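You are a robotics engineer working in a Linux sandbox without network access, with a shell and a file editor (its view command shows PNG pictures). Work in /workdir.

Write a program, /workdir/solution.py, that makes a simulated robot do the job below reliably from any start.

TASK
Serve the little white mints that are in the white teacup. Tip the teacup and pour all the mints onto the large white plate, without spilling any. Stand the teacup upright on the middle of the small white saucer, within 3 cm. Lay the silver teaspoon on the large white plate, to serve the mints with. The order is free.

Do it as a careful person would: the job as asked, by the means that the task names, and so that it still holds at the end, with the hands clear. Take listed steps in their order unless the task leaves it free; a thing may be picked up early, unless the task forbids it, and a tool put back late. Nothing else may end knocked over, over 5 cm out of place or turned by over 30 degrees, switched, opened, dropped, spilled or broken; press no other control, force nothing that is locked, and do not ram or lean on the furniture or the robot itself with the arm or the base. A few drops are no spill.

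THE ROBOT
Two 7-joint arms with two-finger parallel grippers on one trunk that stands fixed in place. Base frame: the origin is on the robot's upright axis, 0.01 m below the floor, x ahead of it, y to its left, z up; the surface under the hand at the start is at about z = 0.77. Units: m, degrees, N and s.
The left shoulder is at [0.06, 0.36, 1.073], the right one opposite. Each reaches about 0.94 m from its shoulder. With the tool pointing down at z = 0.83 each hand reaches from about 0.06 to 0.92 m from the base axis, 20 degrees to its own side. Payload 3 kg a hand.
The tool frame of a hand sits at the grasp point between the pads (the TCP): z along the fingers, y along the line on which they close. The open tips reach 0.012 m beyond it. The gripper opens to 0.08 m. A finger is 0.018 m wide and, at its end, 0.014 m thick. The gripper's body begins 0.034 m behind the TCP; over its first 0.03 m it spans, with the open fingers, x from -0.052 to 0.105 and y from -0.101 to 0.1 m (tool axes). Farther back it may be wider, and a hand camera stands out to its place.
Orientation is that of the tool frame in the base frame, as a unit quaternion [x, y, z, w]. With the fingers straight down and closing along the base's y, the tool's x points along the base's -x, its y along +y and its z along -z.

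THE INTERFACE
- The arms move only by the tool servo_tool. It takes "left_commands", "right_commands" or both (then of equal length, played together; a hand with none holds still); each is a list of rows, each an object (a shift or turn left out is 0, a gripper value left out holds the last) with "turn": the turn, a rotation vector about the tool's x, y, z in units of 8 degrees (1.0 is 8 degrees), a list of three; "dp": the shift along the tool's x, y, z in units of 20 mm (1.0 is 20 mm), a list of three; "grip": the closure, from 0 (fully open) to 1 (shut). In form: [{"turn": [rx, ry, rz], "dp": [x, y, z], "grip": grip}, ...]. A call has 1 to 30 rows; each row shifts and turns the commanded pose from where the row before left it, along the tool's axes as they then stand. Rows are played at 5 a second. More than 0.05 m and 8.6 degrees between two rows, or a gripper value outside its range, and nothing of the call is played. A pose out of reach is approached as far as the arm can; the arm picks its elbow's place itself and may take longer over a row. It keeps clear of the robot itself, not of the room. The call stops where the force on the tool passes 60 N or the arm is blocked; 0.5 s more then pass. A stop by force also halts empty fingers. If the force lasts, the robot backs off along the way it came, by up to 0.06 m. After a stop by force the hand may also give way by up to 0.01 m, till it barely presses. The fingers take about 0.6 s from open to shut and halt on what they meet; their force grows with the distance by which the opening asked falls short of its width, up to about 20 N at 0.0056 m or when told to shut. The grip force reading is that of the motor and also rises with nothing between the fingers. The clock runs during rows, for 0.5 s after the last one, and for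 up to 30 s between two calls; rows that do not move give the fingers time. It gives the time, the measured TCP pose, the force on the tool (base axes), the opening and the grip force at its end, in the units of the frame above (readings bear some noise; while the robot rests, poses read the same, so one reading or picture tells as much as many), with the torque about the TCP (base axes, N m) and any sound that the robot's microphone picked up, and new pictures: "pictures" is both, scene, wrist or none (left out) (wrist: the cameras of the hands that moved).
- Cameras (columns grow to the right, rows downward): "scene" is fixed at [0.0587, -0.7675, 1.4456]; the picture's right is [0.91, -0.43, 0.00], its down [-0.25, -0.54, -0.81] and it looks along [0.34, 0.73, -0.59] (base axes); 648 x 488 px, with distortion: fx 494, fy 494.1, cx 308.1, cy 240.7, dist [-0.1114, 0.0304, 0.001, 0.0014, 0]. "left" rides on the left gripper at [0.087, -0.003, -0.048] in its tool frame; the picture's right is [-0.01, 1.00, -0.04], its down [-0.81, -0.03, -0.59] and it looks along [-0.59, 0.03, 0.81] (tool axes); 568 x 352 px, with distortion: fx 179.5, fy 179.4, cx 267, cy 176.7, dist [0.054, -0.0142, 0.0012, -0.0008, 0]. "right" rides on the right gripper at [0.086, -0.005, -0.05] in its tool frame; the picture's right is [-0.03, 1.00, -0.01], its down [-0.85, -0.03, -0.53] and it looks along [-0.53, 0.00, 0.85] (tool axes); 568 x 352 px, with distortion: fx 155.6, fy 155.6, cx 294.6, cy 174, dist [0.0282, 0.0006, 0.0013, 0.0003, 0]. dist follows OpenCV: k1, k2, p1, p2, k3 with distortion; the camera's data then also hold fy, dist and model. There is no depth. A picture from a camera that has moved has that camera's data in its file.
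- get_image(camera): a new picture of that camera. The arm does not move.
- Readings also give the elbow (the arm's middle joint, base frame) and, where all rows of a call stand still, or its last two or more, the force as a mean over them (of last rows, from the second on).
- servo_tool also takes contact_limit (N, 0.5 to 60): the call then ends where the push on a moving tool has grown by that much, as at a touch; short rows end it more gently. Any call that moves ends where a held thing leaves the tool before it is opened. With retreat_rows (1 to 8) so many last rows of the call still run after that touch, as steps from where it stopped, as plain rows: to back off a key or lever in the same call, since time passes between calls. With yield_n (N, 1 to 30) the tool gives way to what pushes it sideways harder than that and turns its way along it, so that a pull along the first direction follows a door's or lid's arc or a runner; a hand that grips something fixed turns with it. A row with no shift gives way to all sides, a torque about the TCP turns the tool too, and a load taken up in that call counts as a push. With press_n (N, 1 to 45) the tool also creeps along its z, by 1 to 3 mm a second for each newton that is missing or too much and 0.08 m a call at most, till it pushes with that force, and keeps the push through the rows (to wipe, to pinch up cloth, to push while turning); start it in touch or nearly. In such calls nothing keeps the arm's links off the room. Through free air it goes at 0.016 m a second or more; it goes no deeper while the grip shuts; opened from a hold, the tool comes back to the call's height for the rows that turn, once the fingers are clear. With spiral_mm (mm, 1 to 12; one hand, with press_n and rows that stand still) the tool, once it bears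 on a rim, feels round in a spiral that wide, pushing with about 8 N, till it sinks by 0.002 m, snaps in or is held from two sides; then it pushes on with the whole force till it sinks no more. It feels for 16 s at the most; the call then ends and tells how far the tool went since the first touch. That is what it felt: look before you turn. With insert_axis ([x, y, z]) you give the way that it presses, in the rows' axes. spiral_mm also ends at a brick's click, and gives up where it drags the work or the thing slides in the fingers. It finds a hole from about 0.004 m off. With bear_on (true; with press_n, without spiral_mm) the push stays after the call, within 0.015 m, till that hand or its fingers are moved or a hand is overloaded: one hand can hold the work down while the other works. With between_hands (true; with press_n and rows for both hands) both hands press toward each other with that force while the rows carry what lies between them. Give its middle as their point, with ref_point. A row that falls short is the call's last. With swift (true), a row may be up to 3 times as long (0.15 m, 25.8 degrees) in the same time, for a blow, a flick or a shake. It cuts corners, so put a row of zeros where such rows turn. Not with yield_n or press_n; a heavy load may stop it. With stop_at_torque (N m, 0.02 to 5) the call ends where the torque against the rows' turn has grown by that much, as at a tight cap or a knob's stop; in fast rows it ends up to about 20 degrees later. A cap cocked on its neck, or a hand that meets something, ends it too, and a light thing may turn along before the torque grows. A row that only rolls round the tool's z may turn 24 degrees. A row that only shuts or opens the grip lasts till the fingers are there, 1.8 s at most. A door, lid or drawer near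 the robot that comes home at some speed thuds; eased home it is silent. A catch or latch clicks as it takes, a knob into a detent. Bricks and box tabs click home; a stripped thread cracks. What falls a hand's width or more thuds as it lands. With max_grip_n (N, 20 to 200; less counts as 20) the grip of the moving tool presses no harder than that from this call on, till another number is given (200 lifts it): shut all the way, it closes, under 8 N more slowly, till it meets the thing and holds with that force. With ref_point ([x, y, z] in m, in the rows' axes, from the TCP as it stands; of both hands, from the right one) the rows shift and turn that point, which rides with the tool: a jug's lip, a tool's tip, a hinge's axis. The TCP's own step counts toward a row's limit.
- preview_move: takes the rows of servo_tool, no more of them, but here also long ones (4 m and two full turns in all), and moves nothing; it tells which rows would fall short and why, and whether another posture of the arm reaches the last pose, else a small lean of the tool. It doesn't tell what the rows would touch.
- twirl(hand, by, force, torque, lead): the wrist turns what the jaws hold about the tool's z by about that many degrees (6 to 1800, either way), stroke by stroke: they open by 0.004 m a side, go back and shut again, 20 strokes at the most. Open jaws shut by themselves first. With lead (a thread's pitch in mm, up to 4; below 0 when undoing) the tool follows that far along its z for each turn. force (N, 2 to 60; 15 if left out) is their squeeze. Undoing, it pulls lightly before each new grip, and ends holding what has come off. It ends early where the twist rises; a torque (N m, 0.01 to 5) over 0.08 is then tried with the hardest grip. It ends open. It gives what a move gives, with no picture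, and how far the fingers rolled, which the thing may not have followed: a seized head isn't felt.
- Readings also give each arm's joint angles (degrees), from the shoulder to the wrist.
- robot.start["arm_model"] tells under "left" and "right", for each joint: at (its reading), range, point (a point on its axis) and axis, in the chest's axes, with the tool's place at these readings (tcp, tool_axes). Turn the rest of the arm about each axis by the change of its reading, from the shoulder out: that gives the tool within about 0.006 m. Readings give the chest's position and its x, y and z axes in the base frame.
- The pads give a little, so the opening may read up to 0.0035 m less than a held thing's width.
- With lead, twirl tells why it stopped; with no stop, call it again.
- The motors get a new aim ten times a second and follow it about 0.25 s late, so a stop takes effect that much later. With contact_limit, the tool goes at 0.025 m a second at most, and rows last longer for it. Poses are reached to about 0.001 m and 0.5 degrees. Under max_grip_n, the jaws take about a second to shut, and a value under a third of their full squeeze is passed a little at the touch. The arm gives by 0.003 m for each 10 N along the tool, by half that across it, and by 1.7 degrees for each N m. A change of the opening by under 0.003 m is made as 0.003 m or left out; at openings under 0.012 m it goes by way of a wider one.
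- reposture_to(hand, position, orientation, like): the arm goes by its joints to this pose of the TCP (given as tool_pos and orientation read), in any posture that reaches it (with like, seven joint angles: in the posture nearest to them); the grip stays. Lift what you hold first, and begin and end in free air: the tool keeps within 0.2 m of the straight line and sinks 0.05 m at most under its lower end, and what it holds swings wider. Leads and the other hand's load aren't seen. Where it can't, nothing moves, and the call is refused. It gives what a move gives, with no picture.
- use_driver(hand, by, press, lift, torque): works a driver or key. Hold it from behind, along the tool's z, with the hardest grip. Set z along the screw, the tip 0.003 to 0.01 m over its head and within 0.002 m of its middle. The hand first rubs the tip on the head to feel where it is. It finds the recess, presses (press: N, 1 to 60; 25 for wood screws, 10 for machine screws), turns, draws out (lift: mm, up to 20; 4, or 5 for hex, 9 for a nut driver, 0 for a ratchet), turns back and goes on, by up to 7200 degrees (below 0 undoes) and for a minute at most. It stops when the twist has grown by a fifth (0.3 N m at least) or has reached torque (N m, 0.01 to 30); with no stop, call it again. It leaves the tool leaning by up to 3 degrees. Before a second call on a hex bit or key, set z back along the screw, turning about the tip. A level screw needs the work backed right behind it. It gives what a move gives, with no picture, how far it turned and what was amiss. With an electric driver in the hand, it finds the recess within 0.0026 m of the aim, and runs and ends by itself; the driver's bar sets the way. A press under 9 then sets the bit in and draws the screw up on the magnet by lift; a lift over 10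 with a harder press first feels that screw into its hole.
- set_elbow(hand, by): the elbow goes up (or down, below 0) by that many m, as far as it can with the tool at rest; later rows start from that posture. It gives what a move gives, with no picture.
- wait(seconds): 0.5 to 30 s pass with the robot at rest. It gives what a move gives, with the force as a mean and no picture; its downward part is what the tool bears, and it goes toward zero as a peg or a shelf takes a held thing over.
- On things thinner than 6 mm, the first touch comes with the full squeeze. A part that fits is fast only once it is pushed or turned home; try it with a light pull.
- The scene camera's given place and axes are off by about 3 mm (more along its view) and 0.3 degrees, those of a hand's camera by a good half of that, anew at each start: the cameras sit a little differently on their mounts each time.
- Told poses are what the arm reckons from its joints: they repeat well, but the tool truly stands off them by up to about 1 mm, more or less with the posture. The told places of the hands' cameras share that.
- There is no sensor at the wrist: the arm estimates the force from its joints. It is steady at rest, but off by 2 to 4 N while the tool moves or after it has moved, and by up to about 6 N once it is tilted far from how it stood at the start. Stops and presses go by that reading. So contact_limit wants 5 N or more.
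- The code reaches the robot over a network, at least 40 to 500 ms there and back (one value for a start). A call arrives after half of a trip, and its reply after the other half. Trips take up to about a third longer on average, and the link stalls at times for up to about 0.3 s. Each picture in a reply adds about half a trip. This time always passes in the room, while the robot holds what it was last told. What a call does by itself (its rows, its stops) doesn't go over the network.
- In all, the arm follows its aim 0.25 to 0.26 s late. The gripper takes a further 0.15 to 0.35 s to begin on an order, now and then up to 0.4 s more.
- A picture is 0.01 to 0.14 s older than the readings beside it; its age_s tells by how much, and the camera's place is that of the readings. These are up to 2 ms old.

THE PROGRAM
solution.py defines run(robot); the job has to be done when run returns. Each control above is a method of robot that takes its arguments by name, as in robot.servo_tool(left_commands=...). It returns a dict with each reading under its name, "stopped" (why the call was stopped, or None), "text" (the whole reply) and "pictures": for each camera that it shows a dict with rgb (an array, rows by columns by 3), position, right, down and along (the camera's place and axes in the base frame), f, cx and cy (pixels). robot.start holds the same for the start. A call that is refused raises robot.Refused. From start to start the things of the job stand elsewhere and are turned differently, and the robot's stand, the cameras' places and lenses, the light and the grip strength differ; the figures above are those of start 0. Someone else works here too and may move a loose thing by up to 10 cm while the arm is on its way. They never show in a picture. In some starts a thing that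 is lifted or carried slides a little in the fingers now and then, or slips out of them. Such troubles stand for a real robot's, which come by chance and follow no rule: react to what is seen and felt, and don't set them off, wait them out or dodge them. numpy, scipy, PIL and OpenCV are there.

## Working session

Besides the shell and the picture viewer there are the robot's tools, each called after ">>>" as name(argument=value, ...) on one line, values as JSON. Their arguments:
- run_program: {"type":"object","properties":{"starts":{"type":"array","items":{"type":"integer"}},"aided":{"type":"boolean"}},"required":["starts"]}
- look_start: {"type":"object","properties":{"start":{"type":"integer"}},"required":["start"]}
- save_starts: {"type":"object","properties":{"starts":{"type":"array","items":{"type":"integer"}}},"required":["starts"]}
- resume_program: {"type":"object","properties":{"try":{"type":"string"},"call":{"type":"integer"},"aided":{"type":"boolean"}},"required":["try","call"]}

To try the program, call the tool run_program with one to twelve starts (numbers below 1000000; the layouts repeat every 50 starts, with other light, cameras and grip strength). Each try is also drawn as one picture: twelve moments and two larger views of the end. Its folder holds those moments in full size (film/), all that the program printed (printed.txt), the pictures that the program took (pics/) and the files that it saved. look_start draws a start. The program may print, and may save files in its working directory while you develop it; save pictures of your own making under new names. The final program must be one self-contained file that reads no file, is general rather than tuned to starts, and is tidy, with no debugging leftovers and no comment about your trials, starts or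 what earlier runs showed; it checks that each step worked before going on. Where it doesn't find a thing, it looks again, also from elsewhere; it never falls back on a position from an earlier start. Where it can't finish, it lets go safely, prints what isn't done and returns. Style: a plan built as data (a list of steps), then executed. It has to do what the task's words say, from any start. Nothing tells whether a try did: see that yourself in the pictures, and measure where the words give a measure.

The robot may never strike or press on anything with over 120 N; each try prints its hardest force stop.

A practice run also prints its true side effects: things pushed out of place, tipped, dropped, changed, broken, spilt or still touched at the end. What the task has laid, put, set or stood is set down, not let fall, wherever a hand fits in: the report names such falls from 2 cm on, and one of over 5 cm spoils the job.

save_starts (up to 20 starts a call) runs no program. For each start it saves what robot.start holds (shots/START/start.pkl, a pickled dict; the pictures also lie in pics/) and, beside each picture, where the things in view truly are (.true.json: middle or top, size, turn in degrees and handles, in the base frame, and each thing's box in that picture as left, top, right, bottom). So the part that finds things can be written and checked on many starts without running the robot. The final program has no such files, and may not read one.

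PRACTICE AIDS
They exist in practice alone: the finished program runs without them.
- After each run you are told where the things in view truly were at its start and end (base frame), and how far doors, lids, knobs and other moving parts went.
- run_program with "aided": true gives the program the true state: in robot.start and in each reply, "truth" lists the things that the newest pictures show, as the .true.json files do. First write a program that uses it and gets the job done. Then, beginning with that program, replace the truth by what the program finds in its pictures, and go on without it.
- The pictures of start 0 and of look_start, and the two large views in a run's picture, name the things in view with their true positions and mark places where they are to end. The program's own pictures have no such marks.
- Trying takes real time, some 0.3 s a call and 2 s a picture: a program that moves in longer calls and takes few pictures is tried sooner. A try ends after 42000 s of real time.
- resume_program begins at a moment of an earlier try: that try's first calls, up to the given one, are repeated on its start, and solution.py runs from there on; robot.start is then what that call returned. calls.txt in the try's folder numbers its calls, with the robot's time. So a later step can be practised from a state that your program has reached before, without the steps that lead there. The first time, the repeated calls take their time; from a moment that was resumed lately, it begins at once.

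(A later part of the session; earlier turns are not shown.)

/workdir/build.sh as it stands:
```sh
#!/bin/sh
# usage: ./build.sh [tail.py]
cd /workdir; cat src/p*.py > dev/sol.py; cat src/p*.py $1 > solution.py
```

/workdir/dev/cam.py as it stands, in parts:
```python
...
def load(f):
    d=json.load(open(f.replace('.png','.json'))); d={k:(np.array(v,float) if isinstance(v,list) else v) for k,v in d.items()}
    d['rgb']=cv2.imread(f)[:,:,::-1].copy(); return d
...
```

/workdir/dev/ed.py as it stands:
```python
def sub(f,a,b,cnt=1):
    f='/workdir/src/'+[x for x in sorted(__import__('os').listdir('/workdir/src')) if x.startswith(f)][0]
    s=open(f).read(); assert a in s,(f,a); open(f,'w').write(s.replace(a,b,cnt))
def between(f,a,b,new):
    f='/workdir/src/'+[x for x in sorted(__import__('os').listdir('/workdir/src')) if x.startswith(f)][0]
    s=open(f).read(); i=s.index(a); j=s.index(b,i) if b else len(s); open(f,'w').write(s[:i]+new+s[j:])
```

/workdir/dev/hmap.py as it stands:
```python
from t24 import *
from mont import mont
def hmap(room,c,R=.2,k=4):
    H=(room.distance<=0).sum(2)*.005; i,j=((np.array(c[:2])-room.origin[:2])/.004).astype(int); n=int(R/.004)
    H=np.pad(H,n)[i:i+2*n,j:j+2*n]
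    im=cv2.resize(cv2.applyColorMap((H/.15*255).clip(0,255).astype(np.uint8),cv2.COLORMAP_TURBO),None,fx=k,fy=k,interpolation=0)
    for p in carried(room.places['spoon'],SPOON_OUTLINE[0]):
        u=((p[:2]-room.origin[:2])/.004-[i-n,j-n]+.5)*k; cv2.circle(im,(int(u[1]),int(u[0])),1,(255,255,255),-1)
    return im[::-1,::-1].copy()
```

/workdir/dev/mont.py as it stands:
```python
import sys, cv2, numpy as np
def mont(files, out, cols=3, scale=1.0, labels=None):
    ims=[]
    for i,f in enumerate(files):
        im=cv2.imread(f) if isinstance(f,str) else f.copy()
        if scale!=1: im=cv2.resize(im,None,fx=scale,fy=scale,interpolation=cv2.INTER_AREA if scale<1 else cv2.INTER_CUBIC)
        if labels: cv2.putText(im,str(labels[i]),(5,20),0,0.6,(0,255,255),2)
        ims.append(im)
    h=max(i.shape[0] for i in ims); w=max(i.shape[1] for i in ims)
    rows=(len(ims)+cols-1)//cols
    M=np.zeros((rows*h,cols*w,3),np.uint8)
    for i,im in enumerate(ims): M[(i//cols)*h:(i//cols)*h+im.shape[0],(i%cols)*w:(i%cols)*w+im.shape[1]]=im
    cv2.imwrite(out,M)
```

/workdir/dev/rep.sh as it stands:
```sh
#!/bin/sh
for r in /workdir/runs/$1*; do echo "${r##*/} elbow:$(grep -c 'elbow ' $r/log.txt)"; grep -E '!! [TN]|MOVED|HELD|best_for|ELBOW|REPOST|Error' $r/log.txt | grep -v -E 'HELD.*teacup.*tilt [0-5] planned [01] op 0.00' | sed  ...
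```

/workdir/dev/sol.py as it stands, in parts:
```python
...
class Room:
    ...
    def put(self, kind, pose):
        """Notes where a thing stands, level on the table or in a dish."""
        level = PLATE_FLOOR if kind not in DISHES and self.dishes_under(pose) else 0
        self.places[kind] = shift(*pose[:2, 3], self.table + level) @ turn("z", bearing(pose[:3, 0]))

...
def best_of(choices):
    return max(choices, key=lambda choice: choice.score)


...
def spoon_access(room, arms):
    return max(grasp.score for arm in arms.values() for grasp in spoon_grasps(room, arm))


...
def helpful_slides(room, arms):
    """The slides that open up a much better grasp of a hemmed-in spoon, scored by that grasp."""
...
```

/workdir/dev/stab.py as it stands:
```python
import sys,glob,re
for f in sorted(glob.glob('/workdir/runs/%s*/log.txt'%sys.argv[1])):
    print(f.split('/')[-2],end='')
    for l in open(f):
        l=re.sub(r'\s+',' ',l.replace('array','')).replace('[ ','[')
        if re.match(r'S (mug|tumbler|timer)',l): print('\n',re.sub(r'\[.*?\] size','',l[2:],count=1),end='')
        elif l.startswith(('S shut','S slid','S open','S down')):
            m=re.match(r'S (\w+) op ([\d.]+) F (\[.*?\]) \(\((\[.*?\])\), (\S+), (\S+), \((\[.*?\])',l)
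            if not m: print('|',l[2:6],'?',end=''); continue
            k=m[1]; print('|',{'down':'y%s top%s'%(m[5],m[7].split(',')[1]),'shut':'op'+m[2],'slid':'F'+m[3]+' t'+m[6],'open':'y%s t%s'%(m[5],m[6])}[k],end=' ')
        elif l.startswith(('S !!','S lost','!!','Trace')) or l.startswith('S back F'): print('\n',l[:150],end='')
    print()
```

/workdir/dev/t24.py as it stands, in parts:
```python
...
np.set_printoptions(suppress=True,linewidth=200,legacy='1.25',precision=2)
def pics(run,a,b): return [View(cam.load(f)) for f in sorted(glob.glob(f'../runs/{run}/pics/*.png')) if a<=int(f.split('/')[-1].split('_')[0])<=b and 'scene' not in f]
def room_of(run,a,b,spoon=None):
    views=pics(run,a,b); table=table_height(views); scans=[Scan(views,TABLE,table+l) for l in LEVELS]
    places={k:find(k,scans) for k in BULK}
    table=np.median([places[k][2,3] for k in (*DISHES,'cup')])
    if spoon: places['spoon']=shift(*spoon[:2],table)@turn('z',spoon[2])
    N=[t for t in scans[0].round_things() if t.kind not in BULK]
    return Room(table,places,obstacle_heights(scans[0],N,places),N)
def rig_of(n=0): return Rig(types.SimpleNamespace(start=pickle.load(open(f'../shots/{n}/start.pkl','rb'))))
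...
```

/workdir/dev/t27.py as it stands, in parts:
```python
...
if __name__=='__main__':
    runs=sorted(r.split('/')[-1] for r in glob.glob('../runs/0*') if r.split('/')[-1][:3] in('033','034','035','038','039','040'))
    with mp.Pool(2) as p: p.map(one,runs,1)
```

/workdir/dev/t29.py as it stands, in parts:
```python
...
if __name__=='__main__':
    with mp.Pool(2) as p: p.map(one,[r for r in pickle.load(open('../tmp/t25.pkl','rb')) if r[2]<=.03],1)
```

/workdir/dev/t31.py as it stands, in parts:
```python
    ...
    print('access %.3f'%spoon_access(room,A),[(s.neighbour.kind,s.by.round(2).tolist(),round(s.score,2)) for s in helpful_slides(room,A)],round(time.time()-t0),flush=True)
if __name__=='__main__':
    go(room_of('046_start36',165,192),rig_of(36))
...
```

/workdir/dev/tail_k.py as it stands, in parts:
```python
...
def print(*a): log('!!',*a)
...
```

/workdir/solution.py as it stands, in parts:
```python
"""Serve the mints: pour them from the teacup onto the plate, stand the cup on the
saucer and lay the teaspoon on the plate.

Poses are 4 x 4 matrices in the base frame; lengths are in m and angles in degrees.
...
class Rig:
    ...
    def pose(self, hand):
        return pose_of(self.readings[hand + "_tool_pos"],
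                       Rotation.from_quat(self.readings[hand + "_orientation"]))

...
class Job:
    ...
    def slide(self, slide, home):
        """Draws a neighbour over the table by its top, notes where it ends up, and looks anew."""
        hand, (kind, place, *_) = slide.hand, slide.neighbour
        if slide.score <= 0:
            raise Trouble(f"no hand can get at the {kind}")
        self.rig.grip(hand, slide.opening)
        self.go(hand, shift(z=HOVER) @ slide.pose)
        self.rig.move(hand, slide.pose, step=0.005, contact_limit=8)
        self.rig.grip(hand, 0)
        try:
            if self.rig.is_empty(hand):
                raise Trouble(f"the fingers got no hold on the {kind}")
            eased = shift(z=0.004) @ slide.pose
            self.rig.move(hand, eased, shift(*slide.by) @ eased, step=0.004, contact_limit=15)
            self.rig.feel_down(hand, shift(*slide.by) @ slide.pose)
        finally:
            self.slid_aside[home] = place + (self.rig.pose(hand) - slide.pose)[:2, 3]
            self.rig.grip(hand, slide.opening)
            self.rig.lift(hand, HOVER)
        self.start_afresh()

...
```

```bash
cd /workdir/dev && cat > t32.py <<'E'
from hmap import *
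import multiprocessing as mp
C=[r for r in pickle.load(open('../tmp/t25.pkl','rb')) if r[2]<=.03]
def one(n):
    runs=[r for r in sorted(glob.glob('../runs/0*')) if int(r.split('start')[1])%50==n and '018'<=r[8:11]<='046' and len(glob.glob(r+'/pics/*.png'))>30]
    if not runs: print(n,'no run'); return
    run=runs[-1][8:]; ids=[int(f.split('/')[-1][:3]) for f in sorted(glob.glob(runs[-1]+'/pics/*.png')) if '/000_' not in f][:18]
    room=room_of(run,ids[0],ids[-1]); room.put('cup',room.places['saucer']); A=rig_of(n).arms; out=[n]
    for r in C:
        if r[0]==n:
            room.put('spoon',r[3]); S=list(helpful_slides(room,A))
            out.append('%.3f>%s'%(spoon_access(room,A),'%s%.2f'%(best_of(S).neighbour.kind[:2],best_of(S).score) if S else '-'))
    print(*out,flush=True)
if __name__=='__main__':
    with mp.Pool(2) as p: p.map(one,sorted({r[0] for r in C}),1)
E
time OMP_NUM_THREADS=1 python t32.py
```

```text
7 0.009>ti0.50
8 0.000>mu0.09
3 0.013>mu0.07 0.001>mu0.05 -0.004>mu0.44 -0.003>mu0.28 -0.002>- 0.021>mu0.14 0.000>mu0.56 0.001>mu0.17 0.003>-
10 0.004>tu0.81
9 0.013>tu0.11 -0.013>mu0.92 0.013>mu0.96 -0.004>tu0.27
11 0.004>mu0.92 0.002>mu0.12 0.000>mu0.10 0.003>mu0.12 0.000>mu0.25 0.000>mu0.93
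12 0.021>-
14 0.000>ti0.01 0.003>tu0.59 0.003>tu0.82 0.008>tu0.02
16 0.003>-
13 0.003>ti0.44 0.011>- 0.009>tu0.96 0.007>ti0.14 0.000>ti0.46 -0.014>ti0.83 -0.004>ti0.72
18 0.018>tu0.75 0.000>- 0.000>ti0.01 0.000>ti0.15
real	6m30.237s
user	11m14.542s
sys	0m7.871s
```

```bash
cd /workdir && ./build.sh && cp solution.py tmp/final_v3.py && ./build.sh dev/tail_k.py
```

```text
(no output)
```

>>> run_program(starts=[36,86,136,73,123], aided=true)

```text
start 36: the program ran to its end; ended at 1144 s after 497 calls; force stops 0; side effects: none; picture: runs/049_start36/film.png
truly, at the start (base frame, m): teacup middle [0.607, 0.14, 0.797], turned 54.0 degrees; side plate middle [0.418, -0.383, 0.776], turned 54.0 degrees; saucer top [0.457, 0.392, 0.772], turned -60.0 degrees; teaspoon middle [0.802, 0.337, 0.773], turned 90.0 degrees; tea timer middle [0.778, 0.22, 0.829], turned 139.0 degrees; tumbler middle [0.724, 0.328, 0.812], turned 96.0 degrees; saucer middle [0.457, 0.392, 0.776], turned -60.0 degrees; mug middle [0.72, 0.435, 0.813], turned -156.0 degrees; poetry book middle [0.693, -0.334, 0.797], turned 132.0 degrees; travel book middle [0.693, -0.334, 0.777], turned 145.0 degrees
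truly, at the end (base frame, m): teacup middle [0.458, 0.404, 0.803], turned 99.0 degrees; side plate middle [0.414, -0.381, 0.776], turned 54.0 degrees; saucer top [0.457, 0.392, 0.772], turned -60.0 degrees; teaspoon middle [0.421, -0.355, 0.78], turned 163.0 degrees; saucer middle [0.457, 0.392, 0.776], turned -60.0 degrees; water jug middle [0.606, 0.859, 0.871], turned 67.0 degrees; mug middle [0.665, 0.624, 0.813], turned 133.0 degrees

start 86: the program ran to its end; ended at 1029 s after 424 calls; force stops 0; side effects: none; picture: runs/049_start86/film.png
truly, at the start (base frame, m): teacup middle [0.607, 0.14, 0.797], turned 54.0 degrees; side plate middle [0.418, -0.383, 0.776], turned 54.0 degrees; saucer top [0.457, 0.392, 0.772], turned -60.0 degrees; teaspoon middle [0.802, 0.337, 0.773], turned 90.0 degrees; poetry book middle [0.693, -0.334, 0.797], turned 132.0 degrees; travel book middle [0.693, -0.334, 0.777], turned 145.0 degrees; tea timer middle [0.778, 0.22, 0.829], turned 139.0 degrees; tumbler middle [0.724, 0.328, 0.812], turned 96.0 degrees; saucer middle [0.457, 0.392, 0.776], turned -60.0 degrees; mug middle [0.72, 0.435, 0.813], turned -156.0 degrees
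truly, at the end (base frame, m): teacup middle [0.464, 0.382, 0.803], turned -30.0 degrees; side plate middle [0.418, -0.383, 0.776], turned 54.0 degrees; saucer top [0.457, 0.392, 0.772], turned -60.0 degrees; teaspoon middle [0.426, -0.376, 0.782], turned -60.0 degrees; water jug middle [0.606, 0.859, 0.871], turned 67.0 degrees; saucer middle [0.457, 0.392, 0.776], turned -60.0 degrees; mug middle [0.665, 0.624, 0.813], turned 133.0 degrees
truly, parts that move: kettle lid turns from 0 (shut) to 82 (open) degrees: -0 at the start, -0 to -0 on the way, -0 at the end

start 136: the program ran to its end; ended at 795 s after 353 calls; force stops 0; side effects: none; picture: runs/049_start136/film.png
truly, at the start (base frame, m): teacup middle [0.607, 0.14, 0.797], turned 54.0 degrees; side plate middle [0.418, -0.383, 0.776], turned 54.0 degrees; saucer top [0.457, 0.392, 0.772], turned -60.0 degrees; teaspoon middle [0.802, 0.337, 0.773], turned 90.0 degrees; poetry book middle [0.693, -0.334, 0.797], turned 132.0 degrees; travel book middle [0.693, -0.334, 0.777], turned 145.0 degrees; tumbler middle [0.724, 0.328, 0.812], turned 96.0 degrees; tea timer middle [0.778, 0.22, 0.829], turned 139.0 degrees; mug middle [0.72, 0.435, 0.813], turned -156.0 degrees; saucer middle [0.457, 0.392, 0.776], turned -60.0 degrees; sugar bowl lid middle [0.905, 0.325, 0.842], turned 124.0 degrees; sugar bowl middle [0.905, 0.325, 0.798], turned 124.0 degrees; mug middle [0.665, 0.624, 0.813], turned 133.0 degrees; lid middle [1.0, -0.395, 0.854], turned 90.0 degrees
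truly, at the end (base frame, m): teacup middle [0.468, 0.385, 0.803], turned -30.0 degrees; side plate middle [0.418, -0.383, 0.776], turned 54.0 degrees; saucer top [0.457, 0.392, 0.772], turned -60.0 degrees; teaspoon middle [0.402, -0.359, 0.779], turned 39.0 degrees; saucer middle [0.457, 0.392, 0.776], turned -60.0 degrees; water jug middle [0.606, 0.859, 0.871], turned 67.0 degrees; mug middle [0.665, 0.624, 0.813], turned 133.0 degrees

start 73: the program ran to its end; ended at 626 s after 250 calls; force stops 0; side effects: none; picture: runs/049_start73/film.png
truly, at the start (base frame, m): teacup middle [0.328, 0.055, 0.786], turned -70.0 degrees; side plate middle [0.407, -0.372, 0.765], turned -94.0 degrees; saucer top [0.349, 0.243, 0.761], turned -95.0 degrees; teaspoon middle [0.743, 0.276, 0.762], turned 86.0 degrees; tea timer middle [0.706, 0.045, 0.813], turned 45.0 degrees; tumbler middle [0.65, 0.242, 0.801], turned 130.0 degrees; mug middle [0.633, 0.365, 0.802], turned -115.0 degrees; sugar bowl lid middle [0.867, 0.238, 0.831], turned 91.0 degrees; sugar bowl middle [0.867, 0.238, 0.787], turned 91.0 degrees; poetry book middle [0.704, -0.419, 0.786], turned 43.0 degrees
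truly, at the end (base frame, m): teacup middle [0.36, 0.242, 0.792], turned -20.0 degrees; side plate middle [0.407, -0.372, 0.765], turned -94.0 degrees; saucer top [0.349, 0.243, 0.761], turned -95.0 degrees; teaspoon middle [0.392, -0.341, 0.77], turned -144.0 degrees; water jug middle [0.602, 0.692, 0.86], turned 136.0 degrees; mug middle [0.578, 0.52, 0.802], turned 155.0 degrees
truly, parts that move: kettle lid turns from 0 (shut) to 82 (open) degrees: -0 at the start, -0 to -0 on the way, -0 at the end; spray bottle trigger turns from 0 (shut) to 20 (open) degrees: -0 at the start, -0 to -0 on the way, -0 at the end

start 123: the program ran to its end; ended at 655 s after 252 calls; force stops 0; side effects: none; picture: runs/049_start123/film.png
truly, at the start (base frame, m): teacup middle [0.328, 0.055, 0.786], turned -70.0 degrees; side plate middle [0.408, -0.372, 0.765], turned -94.0 degrees; saucer top [0.349, 0.243, 0.761], turned -95.0 degrees; teaspoon middle [0.743, 0.276, 0.762], turned 86.0 degrees; tumbler middle [0.65, 0.242, 0.801], turned 130.0 degrees; poetry book middle [0.704, -0.418, 0.786], turned 43.0 degrees; tea timer middle [0.706, 0.045, 0.813], turned 45.0 degrees; mug middle [0.632, 0.365, 0.802], turned -115.0 degrees; travel book middle [0.704, -0.418, 0.766], turned 56.0 degrees; saucer middle [0.349, 0.243, 0.765], turned -95.0 degrees; sugar bowl lid middle [0.867, 0.238, 0.831], turned 91.0 degrees
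truly, at the end (base frame, m): teacup middle [0.36, 0.242, 0.792], turned -20.0 degrees; side plate middle [0.408, -0.372, 0.765], turned -94.0 degrees; saucer top [0.349, 0.243, 0.761], turned -95.0 degrees; teaspoon middle [0.402, -0.336, 0.771], turned -159.0 degrees; water jug middle [0.601, 0.692, 0.86], turned 136.0 degrees; mug middle [0.578, 0.521, 0.802], turned 155.0 degrees
truly, parts that move: kettle lid turns from 0 (shut) to 82 (open) degrees: -0 at the start, -0 to -0 on the way, -0 at the end
```

```bash
cd /workdir; dev/rep.sh 049 | grep -v -E 'HELD.*teacup' | cut -c1-110; python dev/stab.py 049
```

```text
049_start123 elbow:7
 # best_for right cup 0.71 1.0 w 0.005 o 0.032 x 0.002 ypr [180. 5. -40.]
 # best_for left spoon 0.07 0.12 w 0.006 o 0.08 x -0.013 ypr [132. 0. -10.]
 MOVED 512.9 teaspoon [0.743 0.276 0.762] 86.0 -> [0.761 0.267 0.766] 47.0 92
 MOVED 514.6 teaspoon [0.761 0.267 0.766] 47.0 -> [0.759 0.269 0.762] 59.0 18
 MOVED 518.2 teaspoon [0.759 0.269 0.762] 59.0 -> [0.761 0.267 0.766] 48.0 91
 MOVED 520.2 teaspoon [0.761 0.267 0.766] 48.0 -> [0.758 0.269 0.762] 59.0 18
 MOVED 523.9 teaspoon [0.758 0.269 0.762] 59.0 -> [0.762 0.268 0.766] 48.0 92
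 HELD 525.4 teaspoon [3. 3. 5.] tilt 92 planned 0 op 0.0019
 HELD 550.2 teaspoon [ 5. 6. -1.] tilt 14 planned 0 op 0.0198
049_start136 elbow:11
 # best_for right cup 0.23 1.0 w 0.005 o 0.032 x 0.027 ypr [ 45. 5. -40.]
 MOVED 360.2 tumbler [0.724 0.328 0.812] 96.0 -> [0.723 0.332 0.813] 98.0 2
 MOVED 364.9 tumbler [0.723 0.332 0.813] 98.0 -> [0.647 0.332 0.813] 98.0 3
 MOVED 367.6 tumbler [0.647 0.332 0.813] 98.0 -> [0.602 0.333 0.814] 98.0 3
 # best_for left spoon 0.11 0.2 w 0.006 o 0.04 x 0.005 ypr [30. 0. 10.]
 MOVED 553.5 teaspoon [0.802 0.337 0.773] 90.0 -> [0.806 0.339 0.778] 113.0 87
 MOVED 555.0 teaspoon [0.806 0.339 0.778] 113.0 -> [0.805 0.338 0.774] 101.0 33
 MOVED 557.9 teaspoon [0.805 0.338 0.774] 101.0 -> [0.806 0.34 0.777] 113.0 87
 MOVED 559.4 teaspoon [0.806 0.34 0.777] 113.0 -> [0.802 0.338 0.773] 96.0 13
 MOVED 562.3 teaspoon [0.802 0.338 0.773] 96.0 -> [0.805 0.34 0.777] 112.0 87
 HELD 563.5 teaspoon [ 1. -2. 6.] tilt 87 planned 0 op 0.0016
 HELD 588.9 teaspoon [-0. -7. -3.] tilt 17 planned 0 op 0.0196
 MOVED 590.6 teaspoon [0.4 -0.351 0.781] 40.0 -> [0.402 -0.359 0.779] 39.0 0
 MOVED 672.7 tumbler [0.602 0.333 0.814] 98.0 -> [0.674 0.333 0.814] 102.0 3
 MOVED 675.7 tumbler [0.674 0.333 0.814] 102.0 -> [0.722 0.333 0.814] 101.0 3
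049_start36 elbow:7
 # best_for right cup 0.27 1.0 w 0.005 o 0.032 x 0.027 ypr [ 45. 5. -40.]
!! the cup has slipped in the fingers
 # best_for right cup 0.25 1.0 w 0.005 o 0.032 x -0.019 ypr [-150. 5. -40.]
!! the cup has slipped in the fingers
 # best_for left cup 1.0 1.0 w 0.005 o 0.032 x 0.009 ypr [-170. -5. -20.]
 MOVED 722.4 tumbler [0.724 0.328 0.812] 96.0 -> [0.644 0.329 0.814] 95.0 3
 MOVED 725.2 tumbler [0.644 0.329 0.814] 95.0 -> [0.601 0.329 0.815] 95.0 3
 # best_for left spoon 0.13 0.23 w 0.006 o 0.05 x -0.012 ypr [36. 0. 20.]
 MOVED 907.2 teaspoon [0.802 0.337 0.773] 90.0 -> [0.789 0.339 0.774] 130.0 27
 MOVED 911.6 teaspoon [0.789 0.339 0.774] 130.0 -> [0.79 0.339 0.773] 124.0 4
 HELD 912.8 teaspoon [ 6. 0. -1.] tilt 4 planned 0 op 0.0061
 HELD 937.5 teaspoon [ 3. 0. -2.] tilt 7 planned 0 op 0.0061
 MOVED 943.2 side plate [0.418 -0.383 0.776] 54.0 -> [0.414 -0.381 0.776] 54.0 0
 HELD 945.2 teaspoon [ 4. 3. -5.] tilt 13 planned 1 op 0.0241
 MOVED 1025.9 tumbler [0.601 0.329 0.815] 95.0 -> [0.677 0.329 0.814] 97.0 4
 MOVED 1029.1 tumbler [0.677 0.329 0.814] 97.0 -> [0.727 0.328 0.814] 96.0 4
049_start73 elbow:10
 # best_for right cup 0.67 1.0 w 0.005 o 0.032 x 0.002 ypr [180. 5. -40.]
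 # best_for left spoon 0.04 0.09 w 0.006 o 0.08 x -0.013 ypr [132. 0. -10.]
 MOVED 486.7 teaspoon [0.743 0.276 0.762] 86.0 -> [0.763 0.269 0.765] 47.0 93
 MOVED 488.3 teaspoon [0.763 0.269 0.765] 47.0 -> [0.761 0.271 0.762] 55.0 18
 MOVED 491.7 teaspoon [0.761 0.271 0.762] 55.0 -> [0.764 0.269 0.765] 48.0 92
 MOVED 493.5 teaspoon [0.764 0.269 0.765] 48.0 -> [0.761 0.272 0.762] 54.0 13
 MOVED 496.8 teaspoon [0.761 0.272 0.762] 54.0 -> [0.764 0.269 0.765] 48.0 92
 HELD 498.2 teaspoon [9. 3. 5.] tilt 92 planned 0 op 0.0019
 HELD 523.4 teaspoon [ 6. 11. 0.] tilt 13 planned 0 op 0.02
049_start86 elbow:9
 # best_for right cup 0.2 1.0 w 0.005 o 0.032 x 0.027 ypr [ 45. 5. -40.]
 MOVED 384.1 tumbler [0.724 0.328 0.812] 96.0 -> [0.644 0.33 0.813] 93.0 3
 MOVED 387.0 tumbler [0.644 0.33 0.813] 93.0 -> [0.6 0.33 0.814] 93.0 3
 # best_for left spoon 0.16 0.24 w 0.006 o 0.05 x -0.012 ypr [36. 0. 20.]
 MOVED 565.4 teaspoon [0.802 0.337 0.773] 90.0 -> [0.803 0.341 0.773] 90.0 0
!! the spoon has moved
 MOVED 574.9 teaspoon [0.803 0.341 0.773] 90.0 -> [0.818 0.411 0.773] 89.0 5
 # best_for left spoon 0.14 0.22 w 0.006 o 0.03 x -0.006 ypr [-162. 0. 20.]
 MOVED 777.7 teaspoon [0.818 0.411 0.773] 89.0 -> [0.821 0.411 0.777] 99.0 89
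 MOVED 779.9 teaspoon [0.821 0.411 0.777] 99.0 -> [0.819 0.411 0.773] 91.0 13
 MOVED 782.8 teaspoon [0.819 0.411 0.773] 91.0 -> [0.82 0.412 0.776] 99.0 87
 MOVED 784.3 teaspoon [0.82 0.412 0.776] 99.0 -> [0.82 0.412 0.773] 83.0 13
 MOVED 787.4 teaspoon [0.82 0.412 0.773] 83.0 -> [0.82 0.412 0.776] 98.0 87
 HELD 788.7 teaspoon [-0. -3. 3.] tilt 87 planned 0 op 0.0019
 HELD 816.0 teaspoon [ 1. -8. 0.] tilt 32 planned 0 op 0.0199
 MOVED 898.3 tumbler [0.6 0.33 0.814] 93.0 -> [0.669 0.331 0.814] 91.0 3
 MOVED 901.6 tumbler [0.669 0.331 0.814] 91.0 -> [0.72 0.33 0.813] 91.0 3
049_start123
 !! Done: find the things on the table. 
 !! Done: pour all the mints onto the plate. 
 !! Done: stand the cup on the middle of the saucer. 
 !! Done: lay the spoon on the plate. 
 !! Done: put back what was slid aside. 
 !! Done: see that the cup is still on the saucer. 
 !! Done: clear the hands. 
049_start136
 !! Done: find the things on the table. 
 !! Done: pour all the mints onto the plate. 
 !! Done: stand the cup on the middle of the saucer. 
 tumbler  1.0 0.45 sc 0.23 left by [-0.12 0. ] dir 45 | y96.0 top 92.] | op0.0036 | F[-0.9, -0.5, 4.2] t2 | y98.0 t0 
 !! Done: lay the spoon on the plate. 
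 tumbler  1.0 0.50 sc 1.00 left by [0.12 -0.004] dir -137 | y98.0 top 92.] | op0.0042 | F[-1.7, -0.4, 2.5] t3 | y102.0 t0 
 !! Done: put back what was slid aside. 
 !! Done: see that the cup is still on the saucer. 
 !! Done: clear the hands. 
049_start36
 !! Done: find the things on the table. 
 !! Trying to pour all the mints onto the plate: the cup has slipped in the fingers 
 !! Trying to pour all the mints onto the plate: the cup has slipped in the fingers 
 !! Done: pour all the mints onto the plate. 
 !! Done: stand the cup on the middle of the saucer. 
 tumbler  1.0 0.49 sc 0.23 left by [-0.12 0. ] dir 0 | y96.0 top 92.] | op0.0043 | F[-0.3, 0.9, 0.7] t3 | y95.0 t0 
 !! Done: lay the spoon on the plate. 
 tumbler  1.0 0.55 sc 1.00 left by [0.124 0. ] dir 0 | y95.0 top 92.] | op0.0043 | F[-1.0, 1.2, -1.2] t3 | y96.0 t0 
 !! Done: put back what was slid aside. 
 !! Done: see that the cup is still on the saucer. 
 !! Done: clear the hands. 
049_start73
 !! Done: find the things on the table. 
 !! Done: pour all the mints onto the plate. 
 !! Done: stand the cup on the middle of the saucer. 
 !! Done: lay the spoon on the plate. 
 !! Done: put back what was slid aside. 
 !! Done: see that the cup is still on the saucer. 
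 !! Done: clear the hands. 
049_start86
 !! Done: find the things on the table. 
 !! Done: pour all the mints onto the plate. 
 !! Done: stand the cup on the middle of the saucer. 
 tumbler  1.0 0.33 sc 0.29 left by [-0.12 0. ] dir 45 | y96.0 top 93.] | op0.0039 | F[-0.3, 0.9, 7.6] t2 | y92.0 t0 
 !! Trying to lay the spoon on the plate: the spoon has moved 
 !! Done: lay the spoon on the plate. 
 tumbler  1.0 0.50 sc 1.00 left by [0.124 -0.002] dir -136 | y92.0 top 93.] | op0.0044 | F[-0.2, -0.5, 7.9] t2 | y90.0 t0 
 !! Done: put back what was slid aside. 
 !! Done: see that the cup is still on the saucer. 
 !! Done: clear the hands. 
```

```bash
cd /workdir/dev && python - <<'E'
from ed import *
sub('p8','''            self.slid_aside[home] = place + (self.rig.pose(hand) - slide.pose)[:2, 3]
''','''            moved = (self.rig.pose(hand) - slide.pose)[:2, 3]
            if norm(moved) > 0.005:
                self.slid_aside[home] = place + moved
''')
sub('p1','''saucer and lay the teaspoon on the plate.
''','''saucer and lay the teaspoon on the plate. A thing that hems the spoon in is slid
aside for the while and put back.
''')
E
cd .. && ./build.sh && awk 'length>120{print FILENAME": "FNR}' solution.py; python -m pyflakes solution.py 2>&1 | head; python - <<'E'
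import ast,re
s=open('/workdir/solution.py').read(); t=ast.parse(s)
names=[n.name for n in ast.walk(t) if isinstance(n,(ast.FunctionDef,ast.ClassDef))]+[x.id for n in t.body if isinstance(n,ast.Assign) for x in ast.walk(n.targets[0]) if isinstance(x,ast.Name)]
print('unused',[n for n in set(names) if len(re.findall(r'\b'+n+r'\b',s))<2], len(s.splitlines()), re.findall(r'truth|open\(|pickle',s))
E
sed -n '/^def spoon_access/,/^def choose_setdown/p' solution.py; sed -n '/    def slide(self/,/    def take_spoon/p' solution.py; sed -n '/^PLAN/,/^ATT/p' solution.py
```

```text
python3.13: No module named pyflakes
unused [] 1518 []
def spoon_access(room, arms):
    return max(grasp.score for arm in arms.values() for grasp in spoon_grasps(room, arm))


def footprint(room, neighbour):
    """The part of the room's heights that belongs to one neighbour and its handle."""
    own = gap(TABLE.places, neighbour.place) < SLIDABLE[neighbour.kind].reach
    for other in room.neighbours:
        if other is not neighbour:
            own &= gap(TABLE.places, other.place) > radius_of(other.kind) * other.size
    return room.heights * own


def ways_aside(room, neighbour):
    """(shift, cost) of the clear lines that lead a neighbour away from the spoon, to a well surveyed spot."""
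    own = footprint(room, neighbour)
    rest = room.with_heights(room.heights - own)
    foot = np.insert(TABLE.places[own > 0], 2, room.table + 0.01, axis=1)
    spoon = carried(room.places["spoon"], SHAPES["spoon"])
    away = unit(neighbour.place - spoon[gap(spoon, neighbour.place).argmin(), :2])
    for by in lathe([(0.05, 0), (0.08, 0), (0.12, 0)]):
        gain = dot(by[:2], away)
        surveyed = gap(neighbour.place + by[:2], list(SURVEY.values())).min() < 0.16
        if gain > 0 and surveyed and rest.clearance(np.linspace(foot + by / 5, foot + by, 5), ("spoon",)).min() > 0.006:
            yield by[:2], 2 - 12 * gain


def choose_slide(room, arms, neighbour, ways):
    """The best pinch of a neighbour's top, and the best of these ways to slide it by that."""
    radius, height, opening, _ = SLIDABLE[neighbour.kind]
    own = footprint(room, neighbour)
    handle = own * (gap(TABLE.places, neighbour.place) > radius_of(neighbour.kind) + 0.005)
    before, under_way = (room.with_heights(room.heights - own + kept) for kept in (handle, 0))
    poses = np.array([shift(*neighbour.place, room.table + height) @ turn("z", around) @ shift(y=side) @ DOWN
                      for around in range(0, 360, 15) for side in (radius, -radius)])
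    slides = [Slide(-1, None, neighbour, None, opening, None)]
    for arm, (by, cost) in itertools.product(arms.values(), ways):
        way = np.array([shift(*part) @ poses for part in [*np.linspace(by / 5, by, 5), (*by, HOVER)]])
        scores = rated(np.minimum(before.comfort(arm, raised(poses, 0, HOVER), opening).min(1),
                                  under_way.comfort(arm, way, opening).min(0)), cost)
        slides.append(Slide(scores.max(), arm.name, neighbour, poses[scores.argmax()], opening, by))
    return best_of(slides)


def helpful_slides(room, arms):
    """The slides that open up a much better grasp of a hemmed-in spoon, scored by that grasp."""
    access = spoon_access(room, arms)
    for neighbour in room.neighbours if access < HEMMED_IN else ():
        if neighbour.kind in SLIDABLE and gap(neighbour.place, room.places["spoon"][:3, 3]) < 0.17:
            slide = choose_slide(room, arms, neighbour, ways_aside(room, neighbour))
            if slide.score > 0:
                own = footprint(room, neighbour)
                heights = np.maximum(room.heights - own, ndimage.shift(own, slide.by / TABLE.step, order=0))
                score = spoon_access(room.with_heights(heights), arms)
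                if score > max(2.5 * access, 0.005):
                    yield slide._replace(score=score)


def choose_setdown(room, arm, grasp, places, costs, onto=None):
    def slide(self, slide, home):
        """Draws a neighbour over the table by its top, notes where it ends up, and looks anew."""
        hand, (kind, place, *_) = slide.hand, slide.neighbour
        if slide.score <= 0:
            raise Trouble(f"no hand can get at the {kind}")
        self.rig.grip(hand, slide.opening)
        self.go(hand, shift(z=HOVER) @ slide.pose)
        self.rig.move(hand, slide.pose, step=0.005, contact_limit=8)
        self.rig.grip(hand, 0)
        try:
            if self.rig.is_empty(hand):
                raise Trouble(f"the fingers got no hold on the {kind}")
            eased = shift(z=0.004) @ slide.pose
            self.rig.move(hand, eased, shift(*slide.by) @ eased, step=0.004, contact_limit=15)
            self.rig.feel_down(hand, shift(*slide.by) @ slide.pose)
        finally:
            moved = (self.rig.pose(hand) - slide.pose)[:2, 3]
            if norm(moved) > 0.005:
                self.slid_aside[home] = place + moved
            self.rig.grip(hand, slide.opening)
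            self.rig.lift(hand, HOVER)
        self.start_afresh()

    def start_afresh(self):
        if self.room:
            self.let_go()
            self.clear_hands()
            self.survey()

    # -------- actions

    def take_cup_to_pour(self):
        self.take_for("cup", choose_stand, choose_pour)

    def take_cup_to_stand(self):
        self.take_for("cup", choose_stand)

    def make_room(self):
        """Where the spoon is hemmed in, slides aside the neighbour that is most in the way."""
        self.locate("spoon")
        slides = list(helpful_slides(self.room, self.arms))
        if slides:
            slide = best_of(slides)
            self.slide(slide, home=tuple(slide.neighbour.place))

    def slide_neighbour_back(self):
        home, place = list(self.slid_aside.items())[-1]
        neighbour = self.room.neighbour_at(place)
        if neighbour is None or neighbour.kind not in SLIDABLE:
            raise Trouble("it is not where it was left")
        self.slide(choose_slide(self.room, self.arms, neighbour, [(home - neighbour.place, 0)]), home)

    def take_spoon(self):
PLAN = [
    Step("find the things on the table", [Job.survey], Job.knows_the_table),
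    Step("pour all the mints onto the plate", [Job.take_cup_to_pour, Job.pour, Job.stand_cup], Job.cup_is_empty),
    Step("stand the cup on the middle of the saucer", [Job.take_cup_to_stand, Job.stand_cup], Job.cup_is_on_saucer),
    Step("lay the spoon on the plate", [Job.make_room, Job.take_spoon, Job.lay_spoon], Job.spoon_is_on_plate),
    Step("put back what was slid aside", [Job.slide_neighbour_back], Job.neighbours_are_back),
    Step("see that the cup is still on the saucer", [Job.take_cup_to_stand, Job.stand_cup], Job.cup_is_on_saucer),
    Step("clear the hands", [Job.let_go, Job.clear_hands], Job.hands_are_clear),
]
ATTEMPTS = 10
```

```bash
cd /workdir && cp solution.py tmp/final_v3.py && tail -3 solution.py
```

```text
        possible = step is PLAN[0] or job.knows_the_table()
        done = possible and carry_out(step, job, (Trouble, robot.Refused))
        print(f"{'Done' if done else 'NOT done'}: {step.goal}.")
```

>>> run_program(starts=[37,38,39,40,41,42])

```text
start 37: the program ran to its end; ended at 749 s after 311 calls; force stops 0; side effects: none; picture: runs/050_start37/film.png
truly, at the start (base frame, m): teacup middle [0.657, -0.099, 0.783], turned -86.0 degrees; side plate middle [0.419, -0.332, 0.762], turned 8.0 degrees; saucer top [0.377, 0.171, 0.758], turned 71.0 degrees; teaspoon middle [0.721, 0.157, 0.759], turned 90.0 degrees; mug middle [0.573, 0.242, 0.799], turned -173.0 degrees; tea timer middle [0.67, 0.029, 0.81], turned 144.0 degrees; tumbler middle [0.523, 0.127, 0.798], turned 94.0 degrees; sugar bowl lid middle [0.831, 0.128, 0.828], turned 138.0 degrees; sugar bowl middle [0.831, 0.128, 0.784], turned 138.0 degrees; mug middle [0.515, 0.4, 0.799], turned -169.0 degrees; poetry book middle [0.672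, -0.483, 0.784], turned 111.0 degrees; saucer middle [0.377, 0.171, 0.762], turned 71.0 degrees; milk jug middle [0.681, 0.409, 0.802], turned -117.0 degrees; travel book middle [0.672, -0.483, 0.764], turned 124.0 degrees; lid middle [0.951, 0.13, 0.859], turned 61.0 degrees; teapot lid middle [0.913, 0.352, 0.881], turned 152.0 degrees
truly, at the end (base frame, m): teacup middle [0.379, 0.184, 0.789], turned 68.0 degrees; side plate middle [0.419, -0.332, 0.762], turned 8.0 degrees; saucer top [0.377, 0.171, 0.758], turned 71.0 degrees; teaspoon middle [0.418, -0.301, 0.767], turned 2.0 degrees; water jug middle [0.552, 0.655, 0.857], turned 66.0 degrees; mug middle [0.515, 0.4, 0.799], turned -169.0 degrees; kettle lid middle [0.774, 0.573, 0.967], turned to -0.0 degrees (shut 0.0, open 82.0)
truly, parts that move: kettle lid turns from 0 (shut) to 82 (open) degrees: -0 at the start, -0 to -0 on the way, -0 at the end
Done: find the things on the table.
Done: pour all the mints onto the plate.
Done: stand the cup on the middle of the saucer.
Trying to lay the spoon on the plate: the spoon is not where it was
Done: lay the spoon on the plate.
Done: put back what was slid aside.
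Done: see that the cup is still on the saucer.
Done: clear the hands.

start 38: the program ran to its end; ended at 579 s after 253 calls; force stops 0; side effects: none; picture: runs/050_start38/film.png
truly, at the start (base frame, m): teacup middle [0.397, 0.087, 0.784], turned -133.0 degrees; side plate middle [0.413, -0.247, 0.763], turned -108.0 degrees; saucer top [0.511, 0.344, 0.759], turned -84.0 degrees; teaspoon middle [0.818, 0.286, 0.76], turned 75.0 degrees; tumbler middle [0.69, 0.172, 0.799], turned 104.0 degrees; mug middle [0.732, 0.33, 0.801], turned -164.0 degrees; saucer middle [0.511, 0.344, 0.763], turned -84.0 degrees; poetry book middle [0.686, -0.394, 0.786], turned 29.0 degrees; travel book middle [0.686, -0.394, 0.765], turned 42.0 degrees; tea timer middle [0.773, 0.077, 0.815], turned 127.0 degrees; mug middle [0.703, 0.465, 0.801], turned 98.0 degrees
truly, at the end (base frame, m): teacup middle [0.5, 0.347, 0.79], turned 150.0 degrees; side plate middle [0.412, -0.246, 0.763], turned -108.0 degrees; saucer top [0.511, 0.344, 0.759], turned -84.0 degrees; teaspoon middle [0.383, -0.232, 0.771], turned -120.0 degrees; water jug middle [0.649, 0.684, 0.858], turned 161.0 degrees
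Done: find the things on the table.
Done: pour all the mints onto the plate.
Done: stand the cup on the middle of the saucer.
Done: lay the spoon on the plate.
Done: put back what was slid aside.
Done: see that the cup is still on the saucer.
Done: clear the hands.

start 39: the program ran to its end; ended at 534 s after 233 calls; force stops 0; side effects: none; picture: runs/050_start39/film.png
truly, at the start (base frame, m): teacup middle [0.361, -0.165, 0.786], turned -51.0 degrees; side plate middle [0.361, -0.353, 0.765], turned 160.0 degrees; saucer top [0.385, 0.174, 0.762], turned -96.0 degrees; teaspoon middle [0.804, 0.19, 0.762], turned 97.0 degrees; tumbler middle [0.687, 0.163, 0.801], turned 27.0 degrees; tea timer middle [0.743, -0.005, 0.817], turned 34.0 degrees; saucer middle [0.385, 0.174, 0.765], turned -96.0 degrees; mug middle [0.737, 0.317, 0.803], turned -169.0 degrees; poetry book middle [0.606, -0.446, 0.786], turned 128.0 degrees; travel book middle [0.606, -0.446, 0.766], turned 141.0 degrees; mug middle [0.639, 0.404, 0.803], turned -162.0 degrees
truly, at the end (base frame, m): teacup middle [0.394, 0.18, 0.793], turned 3.0 degrees; side plate middle [0.361, -0.353, 0.765], turned 160.0 degrees; saucer top [0.385, 0.174, 0.762], turned -96.0 degrees; teaspoon middle [0.364, -0.319, 0.771], turned -179.0 degrees; water jug middle [0.676, 0.705, 0.86], turned 78.0 degrees; poetry book middle [0.606, -0.446, 0.786], turned 128.0 degrees
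truly, parts that move: kettle lid turns from 0 (shut) to 82 (open) degrees: -0 at the start, -0 to -0 on the way, -0 at the end
Done: find the things on the table.
Done: pour all the mints onto the plate.
Done: stand the cup on the middle of the saucer.
Done: lay the spoon on the plate.
Done: put back what was slid aside.
Done: see that the cup is still on the saucer.
Done: clear the hands.

start 40: the program ran to its end; ended at 1637 s after 632 calls; force stops 0; side effects: none; picture: runs/050_start40/film.png
truly, at the start (base frame, m): teacup middle [0.412, -0.025, 0.799], turned 71.0 degrees; side plate middle [0.587, -0.244, 0.778], turned 71.0 degrees; saucer top [0.348, 0.131, 0.775], turned 76.0 degrees; teaspoon middle [0.613, 0.086, 0.775], turned -6.0 degrees; tumbler middle [0.594, 0.214, 0.814], turned 125.0 degrees; mug middle [0.721, 0.318, 0.816], turned -180.0 degrees; tea timer middle [0.772, 0.069, 0.827], turned 125.0 degrees; poetry book middle [0.635, -0.505, 0.8], turned 76.0 degrees; travel book middle [0.635, -0.505, 0.78], turned 89.0 degrees; mug middle [0.628, 0.498, 0.816], turned 164.0 degrees; saucer middle [0.348, 0.131, 0.778], turned 76.0 degrees; sugar bowl lid middle [0.881, 0.113, 0.844], turned 59.0 degrees
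truly, at the end (base frame, m): teacup middle [0.345, 0.139, 0.806], turned 121.0 degrees; side plate middle [0.587, -0.244, 0.778], turned 71.0 degrees; saucer top [0.348, 0.131, 0.775], turned 76.0 degrees; teaspoon middle [0.549, -0.243, 0.785], turned 92.0 degrees; poetry book middle [0.635, -0.505, 0.8], turned 76.0 degrees; napkin middle [0.606, -0.734, 0.77], its own corners [[0.709, -0.834, 0.769], [0.709, -0.827, 0.77], [0.701, -0.83, 0.771], [0.698, -0.832, 0.773]], 26% lying open
truly, parts that move: kettle lid turns from 0 (shut) to 82 (open) degrees: -0 at the start, -0 to -0 on the way, -0 at the end
Done: find the things on the table.
Trying to pour all the mints onto the plate: the cup has slipped in the fingers
Done: pour all the mints onto the plate.
Trying to stand the cup on the middle of the saucer: the cup is not where it was
Done: stand the cup on the middle of the saucer.
Trying to lay the spoon on the plate: stopped in row 6 (right hand): the held thing left the tool; the commanded pose is now the measured one
Trying to lay the spoon on the plate: stopped in row 3 (left hand): the held thing left the tool; the commanded pose is now the measured one
Trying to lay the spoon on the plate: stopped in row 3 (left hand): the held thing left the tool; the commanded pose is now the measured one
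Done: lay the spoon on the plate.
Done: put back what was slid aside.
Done: see that the cup is still on the saucer.
Done: clear the hands.

start 41: the program ran to its end; ended at 707 s after 307 calls; force stops 0; side effects: none; picture: runs/050_start41/film.png
truly, at the start (base frame, m): teacup middle [0.44, 0.213, 0.795], turned -68.0 degrees; side plate middle [0.437, -0.247, 0.774], turned -157.0 degrees; saucer top [0.389, 0.41, 0.771], turned 57.0 degrees; teaspoon middle [0.742, 0.337, 0.772], turned 105.0 degrees; mug middle [0.613, 0.42, 0.812], turned -153.0 degrees; tumbler middle [0.654, 0.297, 0.81], turned 131.0 degrees; mug middle [0.586, 0.59, 0.812], turned 121.0 degrees; tea timer middle [0.685, 0.179, 0.825], turned 105.0 degrees; saucer middle [0.389, 0.41, 0.774], turned 57.0 degrees; poetry book middle [0.696, -0.282, 0.796], turned 90.0 degrees; travel book middle [0.696, -0.282, 0.776], turned 103.0 degrees; sugar bowl lid middle [0.864, 0.327, 0.84], turned 56.0 degrees; milk jug middle [0.764, 0.581, 0.814], turned -153.0 degrees; sugar bowl middle [0.864, 0.327, 0.797], turned 56.0 degrees; water jug middle [0.602, 0.751, 0.869], turned 79.0 degrees; teapot lid middle [0.945, 0.512, 0.893], turned 112.0 degrees
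truly, at the end (base frame, m): teacup middle [0.398, 0.409, 0.802], turned -21.0 degrees; side plate middle [0.437, -0.247, 0.774], turned -157.0 degrees; saucer top [0.389, 0.41, 0.771], turned 57.0 degrees; teaspoon middle [0.44, -0.208, 0.782], turned 1.0 degrees; water jug middle [0.602, 0.751, 0.869], turned 79.0 degrees; mug middle [0.586, 0.59, 0.812], turned 121.0 degrees; saucer middle [0.389, 0.41, 0.774], turned 57.0 degrees
Done: find the things on the table.
Trying to pour all the mints onto the plate: the cup has slipped in the fingers
Done: pour all the mints onto the plate.
Done: stand the cup on the middle of the saucer.
Done: lay the spoon on the plate.
Done: put back what was slid aside.
Done: see that the cup is still on the saucer.
Done: clear the hands.

start 42: the program ran to its end; ended at 632 s after 259 calls; force stops 0; side effects: none; picture: runs/050_start42/film.png
truly, at the start (base frame, m): teacup middle [0.432, -0.058, 0.799], turned -72.0 degrees; side plate middle [0.413, -0.45, 0.778], turned -67.0 degrees; saucer top [0.488, 0.272, 0.774], turned -130.0 degrees; teaspoon middle [0.793, 0.34, 0.775], turned -88.0 degrees; tumbler middle [0.713, 0.224, 0.814], turned 151.0 degrees; tea timer middle [0.734, 0.095, 0.828], turned 46.0 degrees; saucer middle [0.488, 0.272, 0.778], turned -130.0 degrees; mug middle [0.679, 0.396, 0.815], turned 168.0 degrees; poetry book middle [0.769, -0.407, 0.799], turned 49.0 degrees; travel book middle [0.769, -0.407, 0.779], turned 62.0 degrees; sugar bowl lid middle [0.891, 0.258, 0.844], turned 72.0 degrees; mug middle [0.655, 0.499, 0.815], turned 165.0 degrees; sugar bowl middle [0.891, 0.258, 0.8], turned 72.0 degrees
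truly, at the end (base frame, m): teacup middle [0.497, 0.264, 0.805], turned -62.0 degrees; side plate middle [0.413, -0.45, 0.778], turned -67.0 degrees; saucer top [0.488, 0.272, 0.774], turned -130.0 degrees; teaspoon middle [0.42, -0.431, 0.781], turned 148.0 degrees; water jug middle [0.623, 0.818, 0.873], turned 125.0 degrees
truly, parts that move: kettle lid turns from 0 (shut) to 82 (open) degrees: -0 at the start, -0 to -0 on the way, -0 at the end
Done: find the things on the table.
Done: pour all the mints onto the plate.
Done: stand the cup on the middle of the saucer.
Done: lay the spoon on the plate.
Done: put back what was slid aside.
Done: see that the cup is still on the saucer.
Done: clear the hands.
```

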